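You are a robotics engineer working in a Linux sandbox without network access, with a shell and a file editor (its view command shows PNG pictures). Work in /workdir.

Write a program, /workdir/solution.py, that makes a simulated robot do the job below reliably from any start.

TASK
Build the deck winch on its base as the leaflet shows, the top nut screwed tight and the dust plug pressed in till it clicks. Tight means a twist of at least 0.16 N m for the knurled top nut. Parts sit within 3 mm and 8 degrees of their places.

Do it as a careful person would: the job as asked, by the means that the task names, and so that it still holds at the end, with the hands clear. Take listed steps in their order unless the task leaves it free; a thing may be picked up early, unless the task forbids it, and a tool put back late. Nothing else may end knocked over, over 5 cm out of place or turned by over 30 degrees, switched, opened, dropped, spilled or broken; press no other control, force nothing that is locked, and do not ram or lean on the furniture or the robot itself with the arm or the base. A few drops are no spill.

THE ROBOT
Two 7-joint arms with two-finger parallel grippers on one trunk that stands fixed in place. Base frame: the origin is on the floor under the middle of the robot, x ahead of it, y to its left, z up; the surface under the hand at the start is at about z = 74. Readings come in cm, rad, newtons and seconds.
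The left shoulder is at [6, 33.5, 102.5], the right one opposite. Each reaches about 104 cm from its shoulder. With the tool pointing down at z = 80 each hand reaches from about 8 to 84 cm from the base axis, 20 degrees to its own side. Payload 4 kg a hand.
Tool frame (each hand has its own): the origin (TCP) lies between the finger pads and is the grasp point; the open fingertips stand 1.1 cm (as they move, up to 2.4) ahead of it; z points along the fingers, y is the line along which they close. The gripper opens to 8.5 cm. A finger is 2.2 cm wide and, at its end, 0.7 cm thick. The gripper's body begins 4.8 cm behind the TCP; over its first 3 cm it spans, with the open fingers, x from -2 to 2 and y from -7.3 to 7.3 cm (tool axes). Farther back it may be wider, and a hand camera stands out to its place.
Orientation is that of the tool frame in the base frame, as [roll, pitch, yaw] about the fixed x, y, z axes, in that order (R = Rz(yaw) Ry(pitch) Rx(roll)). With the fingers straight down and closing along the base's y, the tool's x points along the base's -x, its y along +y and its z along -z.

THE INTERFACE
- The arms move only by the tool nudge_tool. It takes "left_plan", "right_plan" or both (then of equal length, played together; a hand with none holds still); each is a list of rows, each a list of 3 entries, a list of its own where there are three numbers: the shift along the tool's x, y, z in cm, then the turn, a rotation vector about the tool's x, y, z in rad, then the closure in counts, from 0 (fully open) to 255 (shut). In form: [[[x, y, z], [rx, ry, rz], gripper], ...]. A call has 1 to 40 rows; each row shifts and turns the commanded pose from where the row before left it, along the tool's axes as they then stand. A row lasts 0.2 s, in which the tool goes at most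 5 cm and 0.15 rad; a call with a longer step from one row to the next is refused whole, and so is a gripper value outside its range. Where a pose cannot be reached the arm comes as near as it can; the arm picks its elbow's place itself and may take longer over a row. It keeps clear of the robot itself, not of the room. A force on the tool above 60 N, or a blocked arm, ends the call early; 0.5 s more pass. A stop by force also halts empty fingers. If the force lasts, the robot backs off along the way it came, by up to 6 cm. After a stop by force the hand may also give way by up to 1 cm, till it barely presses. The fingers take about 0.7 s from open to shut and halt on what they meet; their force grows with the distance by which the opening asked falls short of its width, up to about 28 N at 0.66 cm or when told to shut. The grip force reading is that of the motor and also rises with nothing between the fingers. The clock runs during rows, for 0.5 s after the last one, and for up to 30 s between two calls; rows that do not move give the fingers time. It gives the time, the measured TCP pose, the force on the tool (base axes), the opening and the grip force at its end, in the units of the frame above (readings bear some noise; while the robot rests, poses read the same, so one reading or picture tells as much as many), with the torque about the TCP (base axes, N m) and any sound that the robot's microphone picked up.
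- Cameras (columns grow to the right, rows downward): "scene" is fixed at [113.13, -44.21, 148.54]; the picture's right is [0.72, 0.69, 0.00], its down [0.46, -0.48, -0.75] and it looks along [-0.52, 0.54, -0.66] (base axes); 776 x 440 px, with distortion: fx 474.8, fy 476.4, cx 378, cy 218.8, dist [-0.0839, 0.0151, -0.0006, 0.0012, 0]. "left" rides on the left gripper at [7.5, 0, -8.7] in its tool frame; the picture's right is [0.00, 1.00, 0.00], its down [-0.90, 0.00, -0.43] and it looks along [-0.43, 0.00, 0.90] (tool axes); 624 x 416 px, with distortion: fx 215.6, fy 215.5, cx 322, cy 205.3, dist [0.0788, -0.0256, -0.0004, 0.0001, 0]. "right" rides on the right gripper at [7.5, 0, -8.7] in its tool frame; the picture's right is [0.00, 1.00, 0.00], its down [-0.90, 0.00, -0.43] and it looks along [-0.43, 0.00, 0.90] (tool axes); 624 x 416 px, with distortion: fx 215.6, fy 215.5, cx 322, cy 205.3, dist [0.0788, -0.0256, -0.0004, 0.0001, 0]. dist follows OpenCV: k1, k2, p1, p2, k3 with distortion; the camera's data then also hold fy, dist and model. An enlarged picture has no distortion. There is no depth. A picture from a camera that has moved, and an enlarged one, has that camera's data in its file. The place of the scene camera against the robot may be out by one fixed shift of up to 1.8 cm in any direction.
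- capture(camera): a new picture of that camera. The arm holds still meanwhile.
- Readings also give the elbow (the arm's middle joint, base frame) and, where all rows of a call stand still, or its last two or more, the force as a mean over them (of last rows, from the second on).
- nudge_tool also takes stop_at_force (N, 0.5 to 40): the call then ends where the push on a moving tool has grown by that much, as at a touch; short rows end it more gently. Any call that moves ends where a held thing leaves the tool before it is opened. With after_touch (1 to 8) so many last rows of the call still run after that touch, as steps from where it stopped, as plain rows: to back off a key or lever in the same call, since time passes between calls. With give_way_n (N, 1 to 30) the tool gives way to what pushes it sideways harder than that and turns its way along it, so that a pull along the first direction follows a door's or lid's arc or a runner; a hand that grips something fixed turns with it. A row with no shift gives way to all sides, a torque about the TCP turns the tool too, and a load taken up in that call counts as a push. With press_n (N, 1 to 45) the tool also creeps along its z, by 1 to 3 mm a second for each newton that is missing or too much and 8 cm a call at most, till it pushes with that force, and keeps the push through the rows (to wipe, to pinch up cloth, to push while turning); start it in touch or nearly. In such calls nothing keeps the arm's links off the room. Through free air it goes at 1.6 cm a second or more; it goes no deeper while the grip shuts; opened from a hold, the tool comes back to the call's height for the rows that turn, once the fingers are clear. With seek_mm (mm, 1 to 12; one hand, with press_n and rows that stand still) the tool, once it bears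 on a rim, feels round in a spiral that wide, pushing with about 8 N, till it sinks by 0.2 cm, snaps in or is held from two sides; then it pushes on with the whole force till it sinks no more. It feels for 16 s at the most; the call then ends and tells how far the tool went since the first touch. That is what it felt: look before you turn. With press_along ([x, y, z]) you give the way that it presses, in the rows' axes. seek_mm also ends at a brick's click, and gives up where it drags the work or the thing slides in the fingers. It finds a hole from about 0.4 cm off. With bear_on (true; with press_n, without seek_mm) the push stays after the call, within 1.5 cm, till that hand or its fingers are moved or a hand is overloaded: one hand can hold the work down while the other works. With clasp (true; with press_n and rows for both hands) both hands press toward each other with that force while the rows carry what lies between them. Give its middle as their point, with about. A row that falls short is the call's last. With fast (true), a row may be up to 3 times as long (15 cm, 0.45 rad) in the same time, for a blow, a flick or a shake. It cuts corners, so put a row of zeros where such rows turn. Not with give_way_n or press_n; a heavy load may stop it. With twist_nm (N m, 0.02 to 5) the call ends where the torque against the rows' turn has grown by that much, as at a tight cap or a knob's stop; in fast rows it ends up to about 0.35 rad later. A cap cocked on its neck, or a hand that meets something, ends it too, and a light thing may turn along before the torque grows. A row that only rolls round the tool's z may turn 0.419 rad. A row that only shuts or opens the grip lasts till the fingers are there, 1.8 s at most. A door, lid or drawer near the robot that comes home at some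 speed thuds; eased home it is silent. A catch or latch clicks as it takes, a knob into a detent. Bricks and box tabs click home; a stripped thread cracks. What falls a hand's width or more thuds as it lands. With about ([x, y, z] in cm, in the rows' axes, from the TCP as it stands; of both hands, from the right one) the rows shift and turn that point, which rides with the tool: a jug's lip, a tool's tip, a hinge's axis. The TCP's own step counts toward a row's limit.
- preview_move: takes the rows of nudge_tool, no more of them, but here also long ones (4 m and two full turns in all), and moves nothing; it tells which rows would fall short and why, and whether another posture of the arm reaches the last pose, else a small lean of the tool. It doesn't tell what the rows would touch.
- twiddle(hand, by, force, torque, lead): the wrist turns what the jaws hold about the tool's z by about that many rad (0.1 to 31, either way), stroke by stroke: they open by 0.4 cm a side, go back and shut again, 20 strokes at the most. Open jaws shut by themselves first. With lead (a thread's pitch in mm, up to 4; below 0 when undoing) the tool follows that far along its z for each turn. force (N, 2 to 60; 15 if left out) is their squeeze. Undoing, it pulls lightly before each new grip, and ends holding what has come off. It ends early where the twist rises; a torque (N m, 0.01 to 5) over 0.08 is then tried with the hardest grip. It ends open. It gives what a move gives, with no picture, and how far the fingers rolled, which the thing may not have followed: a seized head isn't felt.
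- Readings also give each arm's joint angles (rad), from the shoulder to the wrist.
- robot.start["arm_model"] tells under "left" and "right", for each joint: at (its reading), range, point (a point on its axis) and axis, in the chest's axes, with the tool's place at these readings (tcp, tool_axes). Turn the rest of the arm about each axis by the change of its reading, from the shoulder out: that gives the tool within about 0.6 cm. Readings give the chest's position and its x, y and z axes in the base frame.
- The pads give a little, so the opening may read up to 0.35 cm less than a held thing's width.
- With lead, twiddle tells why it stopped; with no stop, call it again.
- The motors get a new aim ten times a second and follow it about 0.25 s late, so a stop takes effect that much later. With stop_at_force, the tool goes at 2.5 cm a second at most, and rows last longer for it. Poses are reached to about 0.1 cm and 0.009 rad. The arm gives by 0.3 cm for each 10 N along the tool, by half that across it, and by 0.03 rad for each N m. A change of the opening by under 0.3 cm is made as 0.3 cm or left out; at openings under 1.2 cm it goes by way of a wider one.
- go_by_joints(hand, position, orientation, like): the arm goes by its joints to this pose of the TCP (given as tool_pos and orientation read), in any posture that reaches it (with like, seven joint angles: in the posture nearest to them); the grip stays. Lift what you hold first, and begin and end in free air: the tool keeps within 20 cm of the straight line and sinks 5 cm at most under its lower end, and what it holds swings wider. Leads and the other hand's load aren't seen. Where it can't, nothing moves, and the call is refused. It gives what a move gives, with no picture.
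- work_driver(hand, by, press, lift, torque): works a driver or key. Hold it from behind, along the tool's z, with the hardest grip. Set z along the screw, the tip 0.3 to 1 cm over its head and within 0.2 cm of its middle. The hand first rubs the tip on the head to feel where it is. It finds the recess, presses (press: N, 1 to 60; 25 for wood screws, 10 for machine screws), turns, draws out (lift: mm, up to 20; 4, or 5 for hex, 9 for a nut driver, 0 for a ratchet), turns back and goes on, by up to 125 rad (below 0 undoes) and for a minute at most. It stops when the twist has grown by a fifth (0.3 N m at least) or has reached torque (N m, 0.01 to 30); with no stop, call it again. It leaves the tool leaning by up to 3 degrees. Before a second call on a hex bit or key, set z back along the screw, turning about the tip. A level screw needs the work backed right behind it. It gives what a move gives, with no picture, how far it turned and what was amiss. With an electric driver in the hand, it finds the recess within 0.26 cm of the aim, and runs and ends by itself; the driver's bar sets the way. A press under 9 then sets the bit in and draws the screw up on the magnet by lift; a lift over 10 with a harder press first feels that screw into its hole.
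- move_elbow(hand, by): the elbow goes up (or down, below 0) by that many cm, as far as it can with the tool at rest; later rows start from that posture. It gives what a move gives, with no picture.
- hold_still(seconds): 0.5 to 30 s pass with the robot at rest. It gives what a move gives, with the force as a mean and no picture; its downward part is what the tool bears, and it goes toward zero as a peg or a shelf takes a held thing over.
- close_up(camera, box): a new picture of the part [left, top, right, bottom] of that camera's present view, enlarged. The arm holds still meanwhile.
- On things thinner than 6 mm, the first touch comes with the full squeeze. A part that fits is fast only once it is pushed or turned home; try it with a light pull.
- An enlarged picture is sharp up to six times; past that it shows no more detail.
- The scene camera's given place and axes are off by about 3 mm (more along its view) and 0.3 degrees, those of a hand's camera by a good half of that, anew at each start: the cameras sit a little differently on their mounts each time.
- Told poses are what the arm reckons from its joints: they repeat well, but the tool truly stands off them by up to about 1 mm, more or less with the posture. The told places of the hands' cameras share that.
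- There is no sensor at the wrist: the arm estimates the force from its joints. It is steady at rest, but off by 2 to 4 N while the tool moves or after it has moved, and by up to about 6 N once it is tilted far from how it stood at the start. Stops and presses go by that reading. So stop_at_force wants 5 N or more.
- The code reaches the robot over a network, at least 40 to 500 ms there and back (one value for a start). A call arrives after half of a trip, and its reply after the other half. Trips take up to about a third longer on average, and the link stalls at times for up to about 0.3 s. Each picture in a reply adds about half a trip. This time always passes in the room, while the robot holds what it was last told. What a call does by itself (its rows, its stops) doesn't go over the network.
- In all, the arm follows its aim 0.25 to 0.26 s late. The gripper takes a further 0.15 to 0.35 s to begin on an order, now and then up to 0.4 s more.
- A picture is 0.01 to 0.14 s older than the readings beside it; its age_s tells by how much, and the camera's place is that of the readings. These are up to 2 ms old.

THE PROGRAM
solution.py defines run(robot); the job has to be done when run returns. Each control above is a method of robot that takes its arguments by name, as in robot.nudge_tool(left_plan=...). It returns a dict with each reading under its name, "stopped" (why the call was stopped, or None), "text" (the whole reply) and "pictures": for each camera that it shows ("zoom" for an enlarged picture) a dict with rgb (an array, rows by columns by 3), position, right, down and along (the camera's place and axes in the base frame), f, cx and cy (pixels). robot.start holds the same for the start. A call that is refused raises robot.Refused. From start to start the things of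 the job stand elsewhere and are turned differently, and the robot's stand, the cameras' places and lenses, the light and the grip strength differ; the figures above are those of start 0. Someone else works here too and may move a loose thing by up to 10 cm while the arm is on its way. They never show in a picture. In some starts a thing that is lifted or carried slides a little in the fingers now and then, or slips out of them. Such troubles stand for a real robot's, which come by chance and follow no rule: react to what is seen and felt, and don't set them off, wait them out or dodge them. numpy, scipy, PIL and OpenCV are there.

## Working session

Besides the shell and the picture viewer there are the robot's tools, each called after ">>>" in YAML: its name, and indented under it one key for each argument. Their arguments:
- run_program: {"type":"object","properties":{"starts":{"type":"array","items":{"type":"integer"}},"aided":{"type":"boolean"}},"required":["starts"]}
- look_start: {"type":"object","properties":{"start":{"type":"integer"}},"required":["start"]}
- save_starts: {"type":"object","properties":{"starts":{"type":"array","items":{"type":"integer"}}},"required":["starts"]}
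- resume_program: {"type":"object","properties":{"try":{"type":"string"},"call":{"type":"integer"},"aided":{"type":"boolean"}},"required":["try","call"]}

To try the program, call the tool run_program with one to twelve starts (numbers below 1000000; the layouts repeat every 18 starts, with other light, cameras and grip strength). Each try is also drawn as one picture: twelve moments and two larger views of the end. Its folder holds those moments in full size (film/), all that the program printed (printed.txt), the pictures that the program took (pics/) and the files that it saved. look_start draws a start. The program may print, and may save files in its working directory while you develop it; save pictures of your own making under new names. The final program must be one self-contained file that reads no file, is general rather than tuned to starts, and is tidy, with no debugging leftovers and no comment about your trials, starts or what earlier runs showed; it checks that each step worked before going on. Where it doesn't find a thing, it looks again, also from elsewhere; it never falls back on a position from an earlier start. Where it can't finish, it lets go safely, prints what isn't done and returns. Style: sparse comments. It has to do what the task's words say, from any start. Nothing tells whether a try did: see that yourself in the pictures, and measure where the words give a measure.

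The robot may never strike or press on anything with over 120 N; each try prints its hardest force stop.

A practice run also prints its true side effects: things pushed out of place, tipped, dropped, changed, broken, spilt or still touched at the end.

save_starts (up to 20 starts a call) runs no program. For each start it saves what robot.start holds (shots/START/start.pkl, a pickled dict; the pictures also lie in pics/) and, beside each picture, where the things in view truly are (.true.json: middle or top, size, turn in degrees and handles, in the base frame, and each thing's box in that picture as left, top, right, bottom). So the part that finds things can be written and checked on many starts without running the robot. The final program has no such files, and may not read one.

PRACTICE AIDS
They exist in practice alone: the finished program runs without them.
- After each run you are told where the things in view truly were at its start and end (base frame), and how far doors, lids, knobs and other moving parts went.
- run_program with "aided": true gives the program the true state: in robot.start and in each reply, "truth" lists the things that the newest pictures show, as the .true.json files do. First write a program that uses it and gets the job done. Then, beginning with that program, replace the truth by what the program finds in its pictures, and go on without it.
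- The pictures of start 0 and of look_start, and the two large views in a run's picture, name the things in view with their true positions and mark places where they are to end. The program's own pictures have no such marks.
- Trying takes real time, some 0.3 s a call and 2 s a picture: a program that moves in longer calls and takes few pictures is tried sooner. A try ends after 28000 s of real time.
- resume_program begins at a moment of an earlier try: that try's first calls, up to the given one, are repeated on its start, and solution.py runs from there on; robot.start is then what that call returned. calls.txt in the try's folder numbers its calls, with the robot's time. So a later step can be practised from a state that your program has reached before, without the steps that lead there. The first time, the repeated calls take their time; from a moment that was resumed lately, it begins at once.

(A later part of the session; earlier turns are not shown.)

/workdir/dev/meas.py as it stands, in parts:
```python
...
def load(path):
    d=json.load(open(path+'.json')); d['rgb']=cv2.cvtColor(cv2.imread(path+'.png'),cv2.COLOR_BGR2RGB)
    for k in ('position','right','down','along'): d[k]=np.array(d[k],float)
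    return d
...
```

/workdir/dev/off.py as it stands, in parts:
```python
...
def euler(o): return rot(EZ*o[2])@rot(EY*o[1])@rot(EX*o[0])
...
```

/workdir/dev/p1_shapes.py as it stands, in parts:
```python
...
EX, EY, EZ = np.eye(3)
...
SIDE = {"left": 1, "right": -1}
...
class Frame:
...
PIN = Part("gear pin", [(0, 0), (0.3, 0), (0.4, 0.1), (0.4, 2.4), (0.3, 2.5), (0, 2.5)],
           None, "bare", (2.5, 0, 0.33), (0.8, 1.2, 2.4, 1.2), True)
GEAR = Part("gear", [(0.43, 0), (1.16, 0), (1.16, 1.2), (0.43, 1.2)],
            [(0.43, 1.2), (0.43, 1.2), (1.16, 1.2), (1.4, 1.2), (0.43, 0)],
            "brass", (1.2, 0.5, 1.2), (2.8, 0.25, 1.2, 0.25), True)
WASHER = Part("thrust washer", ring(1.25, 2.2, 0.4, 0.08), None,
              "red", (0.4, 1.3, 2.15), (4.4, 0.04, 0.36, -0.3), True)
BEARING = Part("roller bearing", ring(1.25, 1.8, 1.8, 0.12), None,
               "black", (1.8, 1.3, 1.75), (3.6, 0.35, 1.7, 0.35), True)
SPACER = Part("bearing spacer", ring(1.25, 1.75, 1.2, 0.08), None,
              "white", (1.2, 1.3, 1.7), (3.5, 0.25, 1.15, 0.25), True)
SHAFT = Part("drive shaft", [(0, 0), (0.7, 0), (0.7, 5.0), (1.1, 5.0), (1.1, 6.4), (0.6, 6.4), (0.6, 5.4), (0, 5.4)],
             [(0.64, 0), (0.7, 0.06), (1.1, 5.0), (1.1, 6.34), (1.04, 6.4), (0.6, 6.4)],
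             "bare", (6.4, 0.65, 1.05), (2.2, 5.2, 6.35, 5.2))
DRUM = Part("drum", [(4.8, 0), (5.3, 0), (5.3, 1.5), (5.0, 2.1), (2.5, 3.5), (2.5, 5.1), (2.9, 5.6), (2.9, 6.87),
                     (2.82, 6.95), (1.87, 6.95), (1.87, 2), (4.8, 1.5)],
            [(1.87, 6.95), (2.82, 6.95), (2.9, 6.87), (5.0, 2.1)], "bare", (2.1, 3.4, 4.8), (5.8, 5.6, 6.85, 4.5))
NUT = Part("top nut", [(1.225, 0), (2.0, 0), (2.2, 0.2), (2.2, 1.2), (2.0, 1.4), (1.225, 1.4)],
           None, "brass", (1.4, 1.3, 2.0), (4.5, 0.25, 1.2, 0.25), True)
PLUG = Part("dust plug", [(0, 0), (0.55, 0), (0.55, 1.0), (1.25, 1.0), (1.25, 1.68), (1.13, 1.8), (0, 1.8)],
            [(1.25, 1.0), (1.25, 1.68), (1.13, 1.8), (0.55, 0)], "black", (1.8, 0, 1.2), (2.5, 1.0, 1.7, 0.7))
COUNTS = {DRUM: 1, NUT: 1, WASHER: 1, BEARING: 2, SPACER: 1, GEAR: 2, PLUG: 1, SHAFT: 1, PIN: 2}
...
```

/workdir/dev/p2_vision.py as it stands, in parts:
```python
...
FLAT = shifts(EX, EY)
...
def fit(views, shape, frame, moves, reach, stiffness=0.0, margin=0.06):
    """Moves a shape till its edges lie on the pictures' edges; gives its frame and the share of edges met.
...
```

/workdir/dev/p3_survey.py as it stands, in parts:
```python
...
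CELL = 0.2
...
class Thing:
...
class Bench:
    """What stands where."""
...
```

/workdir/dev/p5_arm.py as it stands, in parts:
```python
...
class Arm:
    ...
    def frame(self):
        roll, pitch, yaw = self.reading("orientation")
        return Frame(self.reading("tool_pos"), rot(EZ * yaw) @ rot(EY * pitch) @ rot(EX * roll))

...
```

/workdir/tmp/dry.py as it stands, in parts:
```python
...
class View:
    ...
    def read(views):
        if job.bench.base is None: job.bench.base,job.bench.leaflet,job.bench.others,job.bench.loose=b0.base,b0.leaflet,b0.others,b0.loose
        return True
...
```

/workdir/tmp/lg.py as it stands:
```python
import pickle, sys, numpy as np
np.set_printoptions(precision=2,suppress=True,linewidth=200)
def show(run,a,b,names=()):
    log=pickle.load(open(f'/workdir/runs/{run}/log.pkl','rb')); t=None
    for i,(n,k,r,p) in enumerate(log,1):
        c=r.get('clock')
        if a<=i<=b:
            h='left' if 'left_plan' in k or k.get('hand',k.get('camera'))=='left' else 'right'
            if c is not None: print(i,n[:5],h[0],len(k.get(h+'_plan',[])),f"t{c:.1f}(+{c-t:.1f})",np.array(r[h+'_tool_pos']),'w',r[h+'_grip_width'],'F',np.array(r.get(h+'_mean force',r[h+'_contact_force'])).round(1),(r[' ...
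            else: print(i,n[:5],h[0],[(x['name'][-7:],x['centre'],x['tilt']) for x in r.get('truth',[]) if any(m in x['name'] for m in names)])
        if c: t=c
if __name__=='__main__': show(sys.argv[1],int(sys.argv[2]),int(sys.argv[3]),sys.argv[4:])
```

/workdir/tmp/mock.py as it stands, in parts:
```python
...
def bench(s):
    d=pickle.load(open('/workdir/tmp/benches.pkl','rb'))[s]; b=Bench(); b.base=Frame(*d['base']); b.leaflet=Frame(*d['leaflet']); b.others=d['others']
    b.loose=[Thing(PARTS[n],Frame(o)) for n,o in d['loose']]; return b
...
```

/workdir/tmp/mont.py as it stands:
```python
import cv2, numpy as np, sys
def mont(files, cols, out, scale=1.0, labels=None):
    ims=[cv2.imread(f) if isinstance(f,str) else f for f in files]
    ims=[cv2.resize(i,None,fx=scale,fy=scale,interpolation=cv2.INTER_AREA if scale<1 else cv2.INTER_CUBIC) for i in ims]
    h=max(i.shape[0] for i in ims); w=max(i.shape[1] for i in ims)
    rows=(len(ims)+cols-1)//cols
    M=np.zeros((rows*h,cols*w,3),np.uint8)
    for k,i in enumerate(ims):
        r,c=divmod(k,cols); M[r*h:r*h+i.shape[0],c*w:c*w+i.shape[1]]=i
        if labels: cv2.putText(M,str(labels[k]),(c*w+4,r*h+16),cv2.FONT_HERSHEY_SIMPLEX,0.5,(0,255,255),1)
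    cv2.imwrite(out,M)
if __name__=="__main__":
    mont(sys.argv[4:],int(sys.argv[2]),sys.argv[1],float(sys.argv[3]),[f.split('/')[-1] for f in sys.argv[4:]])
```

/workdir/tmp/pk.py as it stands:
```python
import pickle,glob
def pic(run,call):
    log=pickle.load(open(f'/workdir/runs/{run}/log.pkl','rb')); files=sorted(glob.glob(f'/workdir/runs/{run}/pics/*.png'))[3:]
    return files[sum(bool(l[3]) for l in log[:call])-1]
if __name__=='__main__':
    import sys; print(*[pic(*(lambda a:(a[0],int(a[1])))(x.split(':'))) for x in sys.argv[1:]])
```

View /workdir/tmp/m.png

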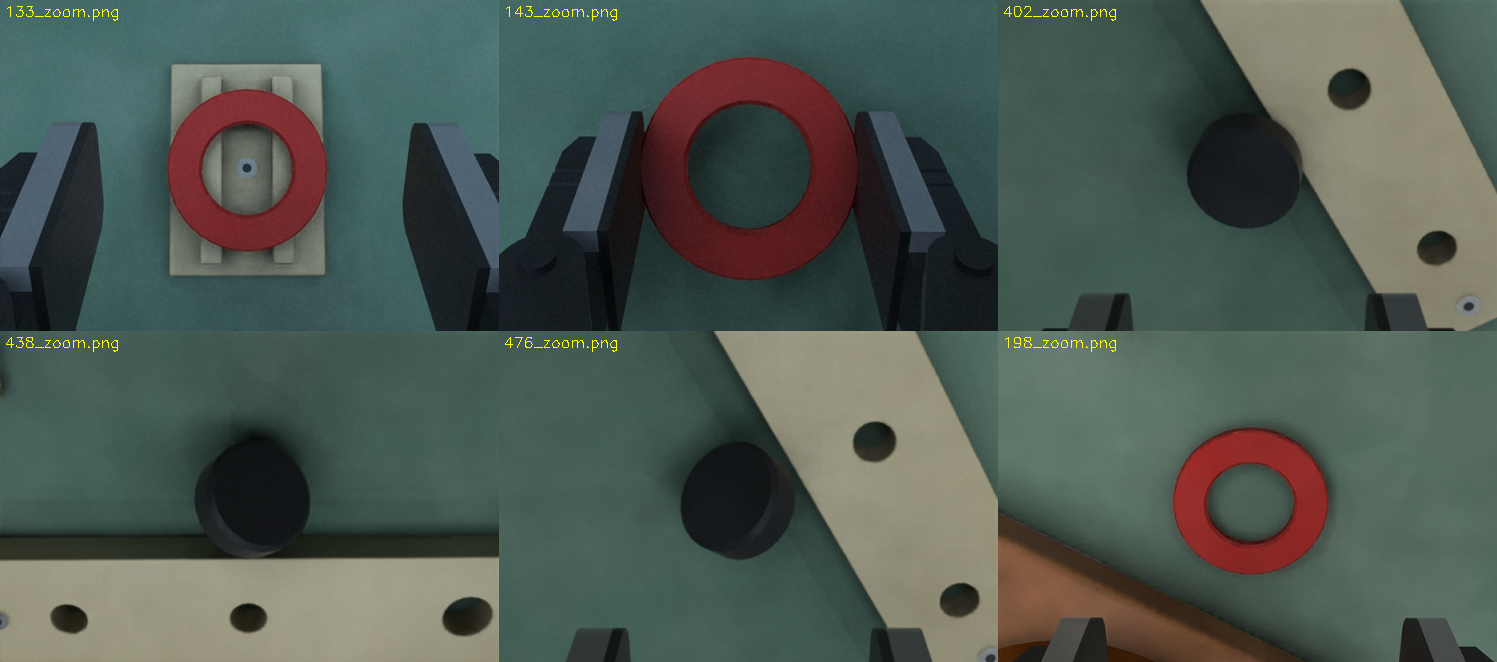

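```bash
cd /workdir
python3 - <<'E'
import re,glob,collections,json,numpy as np
S=collections.defaultdict(lambda:collections.defaultdict(list))
for f in glob.glob('/workdir/runs/022_*/printed.txt'):
    part=None;first=True
    for l in open(f):
        m=re.search(r'take (.*?) (left|right)',l)
        if m: part=m.group(1); first=True
        m=re.search(r' (look|hold|base|check) \[(.*?)\] (.*)',l)
        if m:
            v=np.array(m.group(2).split(),float); rest=m.group(3).split()
            S[part][m.group(1)].append(float(rest[-1]))
            if m.group(1)=='hold':
                if first and (abs(v).max()>0.13 or abs(float(rest[0]))>1.5): print(f[14:26],part,l.strip())
                first=False
            if m.group(1)=='check' and abs(v).max()>0.2: print(f[14:26],part,l.strip())
for p,d in S.items(): print(p,{k:(np.sort(v)[:3].tolist(),np.median(v).round(2)) for k,v in d.items()})
for s in range(18):
    T={}
    for f in glob.glob(f'/workdir/shots/{s}/pics/*.true.json'):
        for t in json.load(open(f))['things']:
            if t.get('tilt'): T[t['name']]=t['tilt']
    if T: print(s,T)
E
cat > tmp/t40.py <<'E'
exec(open('/workdir/tmp/mock.py').read().split("STEPS=[")[0])
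b=bench(12); t=[t for t in b.loose if t.part is PLUG][0]; i,j=np.round((t.frame.o[:2]-b.raster.low)/CELL).astype(int)
print(t.frame.o)
for r in b.others[i-14:i+15:1,j-12:j+16]: print(''.join(f'{int(round(v*10)):3d}' if v else '  .' for v in r))
E
python3 tmp/t40.py
```

```text
022_start17/ bearing spacer [147]  hold [ 0.03 -0.   -0.16] 0.38 0.68
022_start17/ bearing spacer [152]  check [-0.08 -0.09 -0.23] 0.61
022_start17/ roller bearing [163]  hold [ 0.01 -0.   -0.18] 0.46 0.45
022_start17/ dust plug [244]  check [ 0.03 -0.06 -0.27] 0.57
022_start4/p dust plug [268]  check [ 0.01  0.03 -0.23] 0.67
022_start8/p gear pin [70]  check [ 0.11 -0.17  0.23] 0.70
022_start3/p gear pin [49]  check [0.04 0.13 0.24] 0.63
022_start3/p gear pin [65]  check [ 0.   -0.07  0.23] 0.68
022_start3/p dust plug [254]  check [ 0.1   0.1  -0.22] 0.69
022_start12/ roller bearing [251]  hold [0.07 0.01 0.15] 0.42 0.48
022_start12/ roller bearing [256]  check [ 0.    0.04 -0.36] 0.53
022_start12/ bearing spacer [272]  check [-0.03  0.06 -0.41] 0.69
022_start12/ roller bearing [283]  hold [-0.43 -0.26 -0.01] 0.72 0.14
022_start12/ roller bearing [293]  check [ 0.03  0.02 -0.37] 0.57
022_start5/p gear pin [48]  check [-0.01 -0.01  0.22] 0.69
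022_start5/p gear pin [66]  check [-0.   -0.1   0.26] 0.69
022_start7/p roller bearing [280]  check [-0.04  0.1  -0.38] 0.52
022_start7/p bearing spacer [300]  check [ 0.04 -0.02 -0.41] 0.71
022_start7/p drum [382]  check [ 0.22 -0.32 -0.04] 0.32
022_start7/p top nut [403]  check [ 0.04 -0.01  0.3 ] 0.70
022_start6/p gear pin [68]  check [ 0.03 -0.25  0.25] 0.64
022_start10/ gear pin [68]  check [-0.03 -0.07  0.22] 0.74
022_start14/ gear pin [48]  check [0.03 0.13 0.26] 0.70
022_start14/ gear [98]  hold [0.21 0.01 0.05] -0.63 0.34
022_start14/ roller bearing [210]  hold [0.01 0.01 0.21] 0.14 0.52
gear pin {'look': ([0.51, 0.52, 0.57], np.float64(0.67)), 'hold': ([0.41, 0.42, 0.42], np.float64(0.49)), 'base': ([0.47, 0.52, 0.52], np.float64(0.57)), 'check': ([0.35, 0.63, 0.64], np.float64(0.72))}
gear {'look': ([0.35, 0.35, 0.36], np.float64(0.42)), 'hold': ([0.31, 0.32, 0.34], np.float64(0.39)), 'base': ([0.43, 0.46, 0.48], np.float64(0.54)), 'check': ([0.22, 0.23, 0.26], np.float64(0.33))}
thrust washer {'look': ([0.5, 0.58, 0.59], np.float64(0.64)), 'hold': ([0.54, 0.55, 0.56], np.float64(0.58)), 'base': ([0.42, 0.44, 0.51], np.float64(0.54)), 'check': ([0.47, 0.54, 0.56], np.float64(0.6))}
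roller bearing {'look': ([0.41, 0.43, 0.47], np.float64(0.54)), 'hold': ([0.14, 0.42, 0.42], np.float64(0.47)), 'base': ([0.4, 0.4, 0.4], np.float64(0.45)), 'check': ([0.35, 0.37, 0.38], np.float64(0.47))}
bearing spacer {'look': ([0.56, 0.63, 0.64], np.float64(0.72)), 'hold': ([0.59, 0.62, 0.63], np.float64(0.67)), 'base': ([0.34, 0.37, 0.39], np.float64(0.43)), 'check': ([0.57, 0.58, 0.59], np.float64(0.62))}
drive shaft {'look': ([0.49, 0.51, 0.55], np.float64(0.57)), 'hold': ([0.47, 0.51, 0.51], np.float64(0.55)), 'base': ([0.42, 0.42, 0.46], np.float64(0.48)), 'check': ([0.57, 0.58, 0.62], np.float64(0.66))}
drum {'look': ([0.58, 0.58, 0.6], np.float64(0.64)), 'hold': ([0.64, 0.65, 0.68], np.float64(0.73)), 'base': ([0.0, 0.48, 0.6], np.float64(0.67)), 'check': ([0.32, 0.62, 0.64], np.float64(0.7))}
top nut {'look': ([0.66, 0.67, 0.67], np.float64(0.7)), 'hold': ([0.55, 0.57, 0.58], np.float64(0.63)), 'base': ([0.37, 0.39, 0.4], np.float64(0.46)), 'check': ([0.57, 0.57, 0.57], np.float64(0.64))}
dust plug {'look': ([0.27, 0.31, 0.37], np.float64(0.69)), 'hold': ([0.37, 0.5, 0.51], np.float64(0.54)), 'base': ([0.36, 0.44, 0.47], np.float64(0.49)), 'check': ([0.51, 0.53, 0.54], np.float64(0.62))}
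12 {'dust plug': 8}
[53.51  15.821 74.   ]
 12 12 12 12 12 12 12 12 12 12 12 12 12 12 12 12 12 12 12 12 12 12 12 12 12 12 12 12
 12 12 12 12 12 12 12 12 12 12 12 12 12 12 12 12 12 12 12 12 12 12 12 12 12 12 12 12
 12 12 12 12 12 12 12 12 12 12 12 12 12 12 12 12 12 12 12 12 12 12 12 12 12 12 12 12
 12 12 12 12 12 12 12 12 12 12 12 12 12 12 12 12 12 12 12 12 12 12 12 12 12 12 12 12
 12 12 12 12 12 12 12 12 12 12 12 12 12 12 12 12 12 12 12 12 12 12 12 12 12 12 12 12
 12 12 12 12 12 12 12 12 12 12 12 12 12 12 12 12 12 12 12 12 12 12 12 12 12 12 12 12
 12 12 12 12 12 12 12 12 12 12  .  .  .  .  . 12 12 12 12 12 12 12 12 12 12 12 12 12
 12 12 12 12 12 12 12 12  .  .  .  .  .  .  .  .  . 12 12 12 12 12 12 12 12 12 12 12
 12 12 12 12 12 12 12  .  .  .  .  .  .  .  .  .  .  . 12 12 12 12 12 12 12 12 12 12
  .  .  .  .  .  .  .  .  .  .  .  .  .  .  .  .  .  .  . 12 12 12 12 12 12 12 12 12
  .  .  .  .  .  .  .  .  .  .  .  .  .  .  .  .  .  .  .  .  . 12  .  .  .  .  .  .
  .  .  .  .  .  .  .  .  .  .  .  .  .  .  .  .  .  .  .  .  .  .  .  .  .  .  .  .
  .  .  .  .  .  .  .  .  .  .  .  .  .  .  .  .  .  .  .  .  .  .  .  .  .  .  .  .
  .  .  .  .  .  .  .  .  .  .  .  .  .  .  .  .  .  .  .  .  .  .  .  .  .  .  .  .
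  .  .  .  .  .  .  .  .  .  .  .  .  .  .  .  .  .  .  .  .  .  .  .  .  .  .  .  .
  .  .  .  .  .  .  .  .  .  .  .  .  .  .  .  .  .  .  .  .  .  .  .  .  .  .  .  .
  .  .  .  .  .  .  .  .  .  .  .  .  .  .  .  .  .  .  .  .  .  .  .  .  .  .  .  .
  .  .  .  .  .  .  .  .  .  .  .  .  .  .  .  .  .  .  .  .  .  .  .  .  .  .  .  .
  .  .  .  .  .  .  .  .  .  .  .  .  .  .  .  .  .  .  .  .  .  .  .  .  .  .  .  .
  .  .  .  .  .  .  .  .  .  .  .  .  .  .  .  .  .  .  .  .  .  .  .  .  .  .  .  .
  .  .  .  .  .  .  .  .  .  .  .  .  .  .  .  .  .  .  .  .  .  .  .  .  .  .  .  .
  .  .  .  .  .  .  .  .  .  .  .  .  .  .  .  .  .  .  .  .  .  .  .  .  .  .  .  .
  .  .  .  .  .  .  .  .  .  .  .  .  .  .  .  .  .  .  .  .  .  .  .  .  .  .  .  .
  .  .  .  .  .  .  .  .  .  .  .  .  .  .  .  .  .  .  .  .  .  .  .  .  .  .  .  .
  .  .  .  .  .  .  .  .  .  .  .  .  .  .  .  .  .  .  .  .  .  .  .  .  .  .  .  .
  .  .  .  .  .  .  .  .  .  .  .  .  .  .  .  .  .  .  .  .  .  .  .  .  .  .  .  .
  .  .  .  .  .  .  .  .  .  .  .  .  .  .  .  .  .  .  .  .  .  .  .  .  .  .  .  .
  .  .  .  .  .  .  .  .  .  .  .  .  .  .  .  .  .  .  .  .  .  .  .  .  .  .  .  .
  .  .  .  .  .  .  .  .  .  .  .  .  .  .  .  .  .  .  .  .  .  .  .  .  .  .  .  .
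```

```bash
cd /workdir; grep -E "^\[(27[2-9]|28[0-9]|29[0-3])\]" runs/022_start12/printed.txt | cut -c1-140; python3 tmp/lg.py 022_start12 275 290 bearing; grep -E "^\[(8[5-9]|9[0-9]|10[0-3])\]" runs/022_start14/printed.txt | cut -c1-140;  python3 tmp/lg.py 022_start14 92 99 "winch gear"; python3 tmp/mont.py tmp/m.png 3 0.8 $(python3 tmp/pk.py 022_start12:283 022_start14:98 022_start16:222 022_start0:60 022_start4:61 022_start10:173)
```

```text
[272]  check [-0.03  0.06 -0.41] 0.69
[272] take roller bearing right [70.59 -5.43 74.03] cost 0.52 offset [-0.14  0.    2.69] tilt -12.00 yaws -15.00 -15.00
[275]  look [0.02 0.07 0.  ] 0.51
[277]  down [ 0.07 -0.03  0.05 -0.01  0.  ] False [-0.3, 0.6, 1.6]
[278]  shut 3.49 [ 0.08 -0.03  0.07 -0.01  0.  ] [-0.4, 0.8, 1.6]
[283]  hold [-0.43 -0.26 -0.01] 0.72 0.14
[283]  base [-0.01  0.04 -0.01] 0.40
[284]  aim [-0.03 -0.03  0.06] -0.11
[285]  sink [0.02 0.01 3.33] True [0.3, -0.3, 2.9] 3.49
[288]  hold [-0.45  0.01  0.06] -0.81 0.48
[288]  hold [-0.48  0.01  0.08]
[288]  base [ 0.  0. -0.] 0.41
[289]  aim [-0.04 -0.    0.01] 0.40
[290]  sink [-0.06  0.04 -0.25] False [-2.3, 0.2, 3.7] 3.49
[293]  check [ 0.03  0.02 -0.37] 0.57
[293] take drive shaft right [ 70.41 -23.57  74.03] cost 0.18 offset [0.   0.   7.63] tilt 0.00 yaws -15.00 -15.00
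275 close r [('bearing', [70.6, -5.3, 74.9], 0), ('bearing', [57.0, -7.0, 79.2], 0), (' spacer', [57.0, -6.9, 80.7], 0)]
276 nudge r 5 t512.7(+1.8) [70.45 -5.31 79.08] w 4.48 F [-0.6 -0.4  1.8]   
277 nudge r 8 t514.9(+2.2) [70.55 -5.35 76.77] w 4.48 F [-0.3  0.6  1.5]   
278 nudge r 1 t516.8(+1.9) [70.56 -5.35 76.79] w 3.49 F [-0.4  0.7  1.6]   
279 nudge r 6 t518.6(+1.8) [70.55 -5.27 78.28] w 3.49 F [ 1.2 -0.6  0.4]   
280 nudge r 5 t520.2(+1.6) [70.54 -5.3  84.85] w 3.49 F [0.  0.6 1.1]   
281 nudge r 11 t523.0(+2.8) [56.88 -6.93 88.47] w 3.49 F [-0.   0.9  1. ]   
282 nudge r 6 t524.8(+1.8) [57.03 -7.06 88.47] w 3.49 F [-0.   0.6  1.4]   
283 close r [('bearing', [56.7, -6.9, 86.4], 2), ('bearing', [57.0, -7.0, 79.2], 0), (' spacer', [57.0, -6.9, 80.7], 0)]
284 nudge r 6 t526.8(+2.0) [56.96 -7.02 88.24] w 3.49 F [0.7 0.2 1.7]   
285 nudge r 14 t528.2(+1.4) [57.01 -6.98 87.81] w 3.49 F [ 0.3 -0.3  2.9] stopped in row 4 (right hand): the force o  
286 nudge r 3 t529.4(+1.2) [57.01 -7.   88.71] w 3.49 F [0.  0.2 0.9]   
287 nudge r 6 t531.2(+1.8) [56.99 -7.   88.66] w 3.49 F [-0.   0.3  0.8]   
288 close r [('bearing', [56.6, -6.8, 86.5], 2), ('bearing', [57.0, -7.0, 79.2], 0), (' spacer', [57.0, -6.9, 80.7], 0)]
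289 nudge r 6 t533.3(+2.1) [57.44 -7.17 88.34] w 3.49 F [-0.1 -0.3  2.4]   
290 nudge r 14 t536.7(+3.4) [57.43 -7.13 84.38] w 3.49 F [-2.4  0.3  3.6]   
[89]  look [ 0.12 -0.11  0.  ] 0.36
[92]  down [-0.    0.05  0.   -0.01  0.  ] False [1.4, 2.1, 0.3]
[93]  shut 2.77 [-0.    0.04  0.01 -0.01  0.  ] [1.2, 2.1, 0.3]
[98]  hold [0.21 0.01 0.05] -0.63 0.34
[98]  hold [0.05 0.01 0.1 ]
[98]  base [0.   0.03 0.12] 0.43
[99]  aim [0.02 0.01 0.02] -0.29
[100]  sink [ 0.02  0.17 -0.11] False [0.5, 1.1, 4.9] 2.77
[103]  check [ 0.01 -0.08  0.14] 0.23
[103] take thrust washer right [ 66.04 -17.9   74.82] cost 5.46 offset [ 0.91 -0.    1.75] tilt 33.00 yaws -180.00 -105.00
92 nudge r 7 t222.0(+2.4) [81.61  8.82 76.81] w 3.82 F [1.7 2.3 0.5]   
93 nudge r 1 t223.5(+1.5) [81.61  8.81 76.82] w 2.77 F [1.3 2.1 0.3]   
94 nudge r 6 t225.6(+2.1) [81.59  8.82 78.31] w 2.77 F [ 1.6  1.1 -0.7]   
95 nudge r 5 t227.5(+1.9) [81.58  8.81 84.84] w 2.77 F [2.3 0.6 0.5]   
96 nudge r 13 t231.1(+3.6) [68.07  7.7  88.64] w 2.77 F [3.6 1.2 0.4]   
97 nudge r 9 t233.8(+2.7) [67.99  7.74 81.93] w 2.77 F [3.8 2.  1.7]   
98 close r [('ch gear', [68.0, 15.1, 77.3], 0), ('ch gear', [68.0, 8.6, 79.8], 0)]
99 nudge r 6 t236.4(+2.6) [68.03  7.79 81.65] w 2.77 F [1.5 1.9 1.6]   
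```

View /workdir/tmp/m.png

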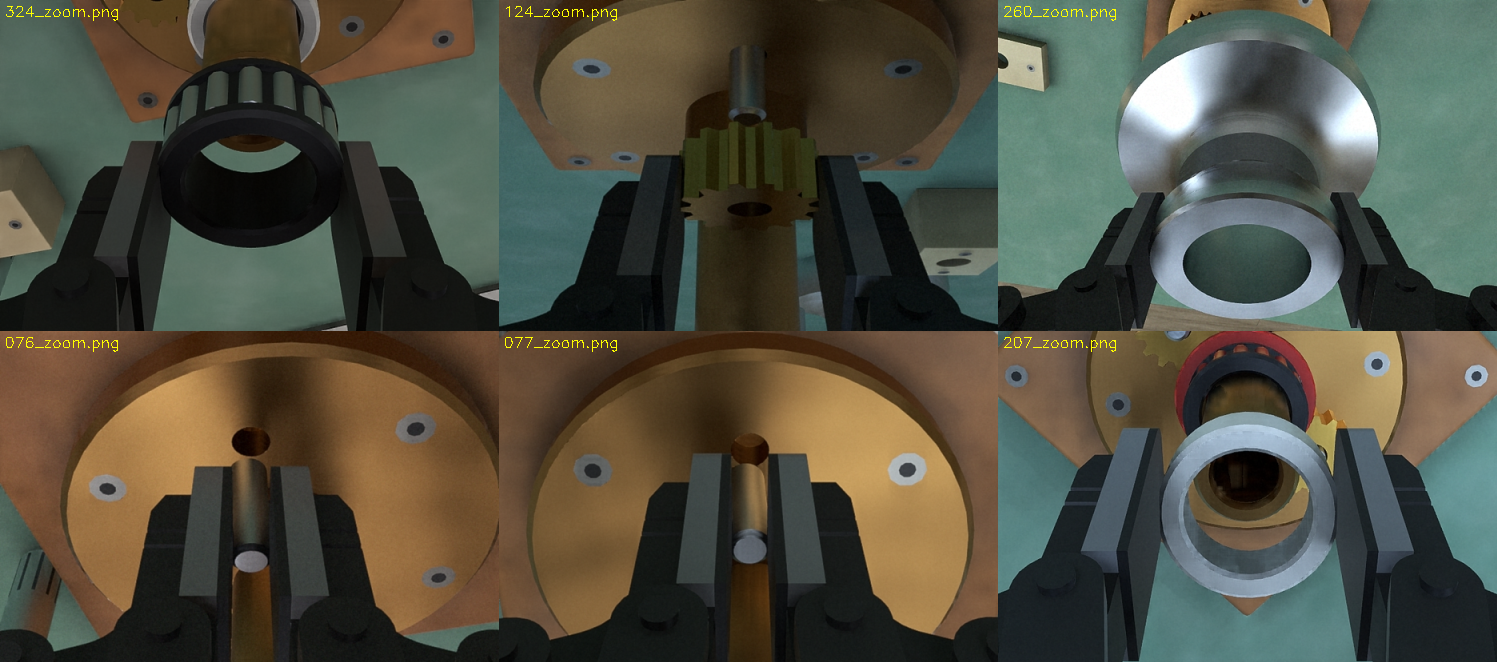

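```bash
cd /workdir; cat > dev/rn.py <<'E'
"""access to a dev run: snapshots and views by call number"""
exec(open('/workdir/dev/off.py').read())
import gzip
PARTS={p.name:p for p in COUNTS}
TRUE={'gear pin':PIN,'winch gear':GEAR,'thrust washer':WASHER,'roller bearing':BEARING,'bearing spacer':SPACER,'drive shaft':SHAFT,'winch drum':DRUM,'knurled top nut':NUT,'dust plug':PLUG}
class Run:
    def __init__(s,name):
        s.dir='/workdir/runs/'+name; s.log=pickle.load(open(s.dir+'/log.pkl','rb')); s.start,s.snaps=pickle.load(gzip.open(s.dir+'/snaps.pkl.gz'))
        files=sorted(f for f in glob.glob(s.dir+'/pics/*.png') if not f.split('/')[-1].startswith('000')); s.file={}; s.last={}; last=None
        for i,(n,k,r,p) in enumerate(s.log,1):
            if 'left_tool_pos' in r: last=r
            if p: s.file[i]=files.pop(0)
            s.last[i]=last
        s.mount={h:Frame(*a['mount']) for h,a in zip(SIDE,s.snaps[-1]['arms'])}
        import os
        s.notes=open(s.dir+('/notes.txt' if os.path.exists(s.dir+'/notes.txt') else '/printed.txt')).read().splitlines()
    def view(s,i):
        h=s.log[i-1][1]['camera']; r=s.last[i]; tool=Frame(r[h+'_tool_pos'],euler(r[h+'_orientation']))
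        return View(load(s.file[i][:-4]),tool@s.mount[h],tool,r[h+'_grip_width'])
    def truth(s,i,part=None): return [t for t in s.log[i-1][2].get('truth',[]) if part is None or TRUE.get(t['name']) is part]
    def snap(s,i): return [d for d in s.snaps if d['call']<=i][-1]
    def bench(s,i):
        d=s.snap(i); b=Bench(); b.level=d['level']; b.base=Frame(*d['base']); b.leaflet=Frame(*d['leaflet']); b.others=d['others'].astype(np.float32)
        b.fixed=s.snaps[0]['others'].astype(np.float32)
        b.loose,b.fitted=([Thing(PARTS[n],Frame(*f)) for n,f in d[k]] for k in ('loose','fitted')); return b
E
cat > tmp/t41.py <<'E'
exec(open('/workdir/dev/rn.py').read())
import re
for name,call in (('022_start12',88),('022_start7',265),('022_start7',69)):
    R=Run(name); b=R.bench(call); new=np.uint8(b.others>cv2.dilate(b.fixed,np.ones((5,5)))+0.3)
    n,lab,st,c=cv2.connectedComponentsWithStats(new)
    print(name,call,[(tuple((b.raster.low+CELL*c[i][::-1]).round(1).tolist()),round(st[i,4]*.04,1),float(b.others[lab==i].max())) for i in range(1,n) if st[i,4]>4])
out=[]
for s in (0,3,4,5,6,7,8,10,12,14,16,17):
    R=Run(f'022_start{s}')
    for l in R.notes:
        m=re.search(r'take (.*?) (left|right) *\[(.*?)\]',l)
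        if m: part=PARTS[m.group(1)]; o=np.array(m.group(3).split(),float)
        m=re.match(r'\[(\d+)\]  look',l)
        if m:
            i=int(m.group(1)); v=R.view(i); f,s0=fit([v],part,Frame(o),FLAT,0.7)
            mid=f([0,0,part.height/2]); mv=FLAT+[(np.cross(w,f.o-mid),w) for w in (0.3*EX,0.3*EY)]
            g,s1=fit([v],part,f,mv,0.5); g,s1=fit([v],part,g,mv,0.3)
            out.append((round(math.degrees(math.acos(g.R[2,2])),1),round(s0,2),round(s1,2),part.name,s,i))
for o in sorted(out)[-14:]: print(o)
print(sorted(out,key=lambda o:o[1]-o[2])[:5])
E
python3 tmp/t41.py
```

```text
022_start12 88 [((20.0, -51.6), np.float64(0.4), 8.0), ((38.4, 7.2), np.float64(0.6), 1.5)]
022_start7 265 [((37.2, 16.7), np.float64(3.9), 8.0), ((64.0, 17.9), np.float64(25.5), 1.75)]
022_start7 69 []
(1.3, 0.53, 0.55, 'roller bearing', 14, 166)
(1.4, 0.57, 0.62, 'bearing spacer', 17, 139)
(1.4, 0.66, 0.7, 'dust plug', 0, 246)
(1.4, 0.67, 0.64, 'gear pin', 5, 51)
(1.5, 0.31, 0.31, 'dust plug', 12, 426)
(1.7, 0.57, 0.57, 'gear pin', 3, 52)
(1.7, 0.63, 0.61, 'gear pin', 14, 35)
(1.8, 0.73, 0.74, 'dust plug', 4, 254)
(1.9, 0.52, 0.57, 'gear pin', 17, 53)
(2.1, 0.55, 0.62, 'dust plug', 17, 230)
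(3.0, 0.74, 0.77, 'dust plug', 3, 239)
(3.3, 0.51, 0.56, 'thrust washer', 14, 106)
(5.7, 0.37, 0.43, 'dust plug', 12, 355)
(6.2, 0.27, 0.3, 'dust plug', 12, 390)
[(0.6, 0.51, 0.58, 'gear pin', 5, 35), (2.1, 0.55, 0.62, 'dust plug', 17, 230), (1.2, 0.34, 0.4, 'gear', 3, 90), (5.7, 0.37, 0.43, 'dust plug', 12, 355), (3.3, 0.51, 0.56, 'thrust washer', 14, 106)]
```

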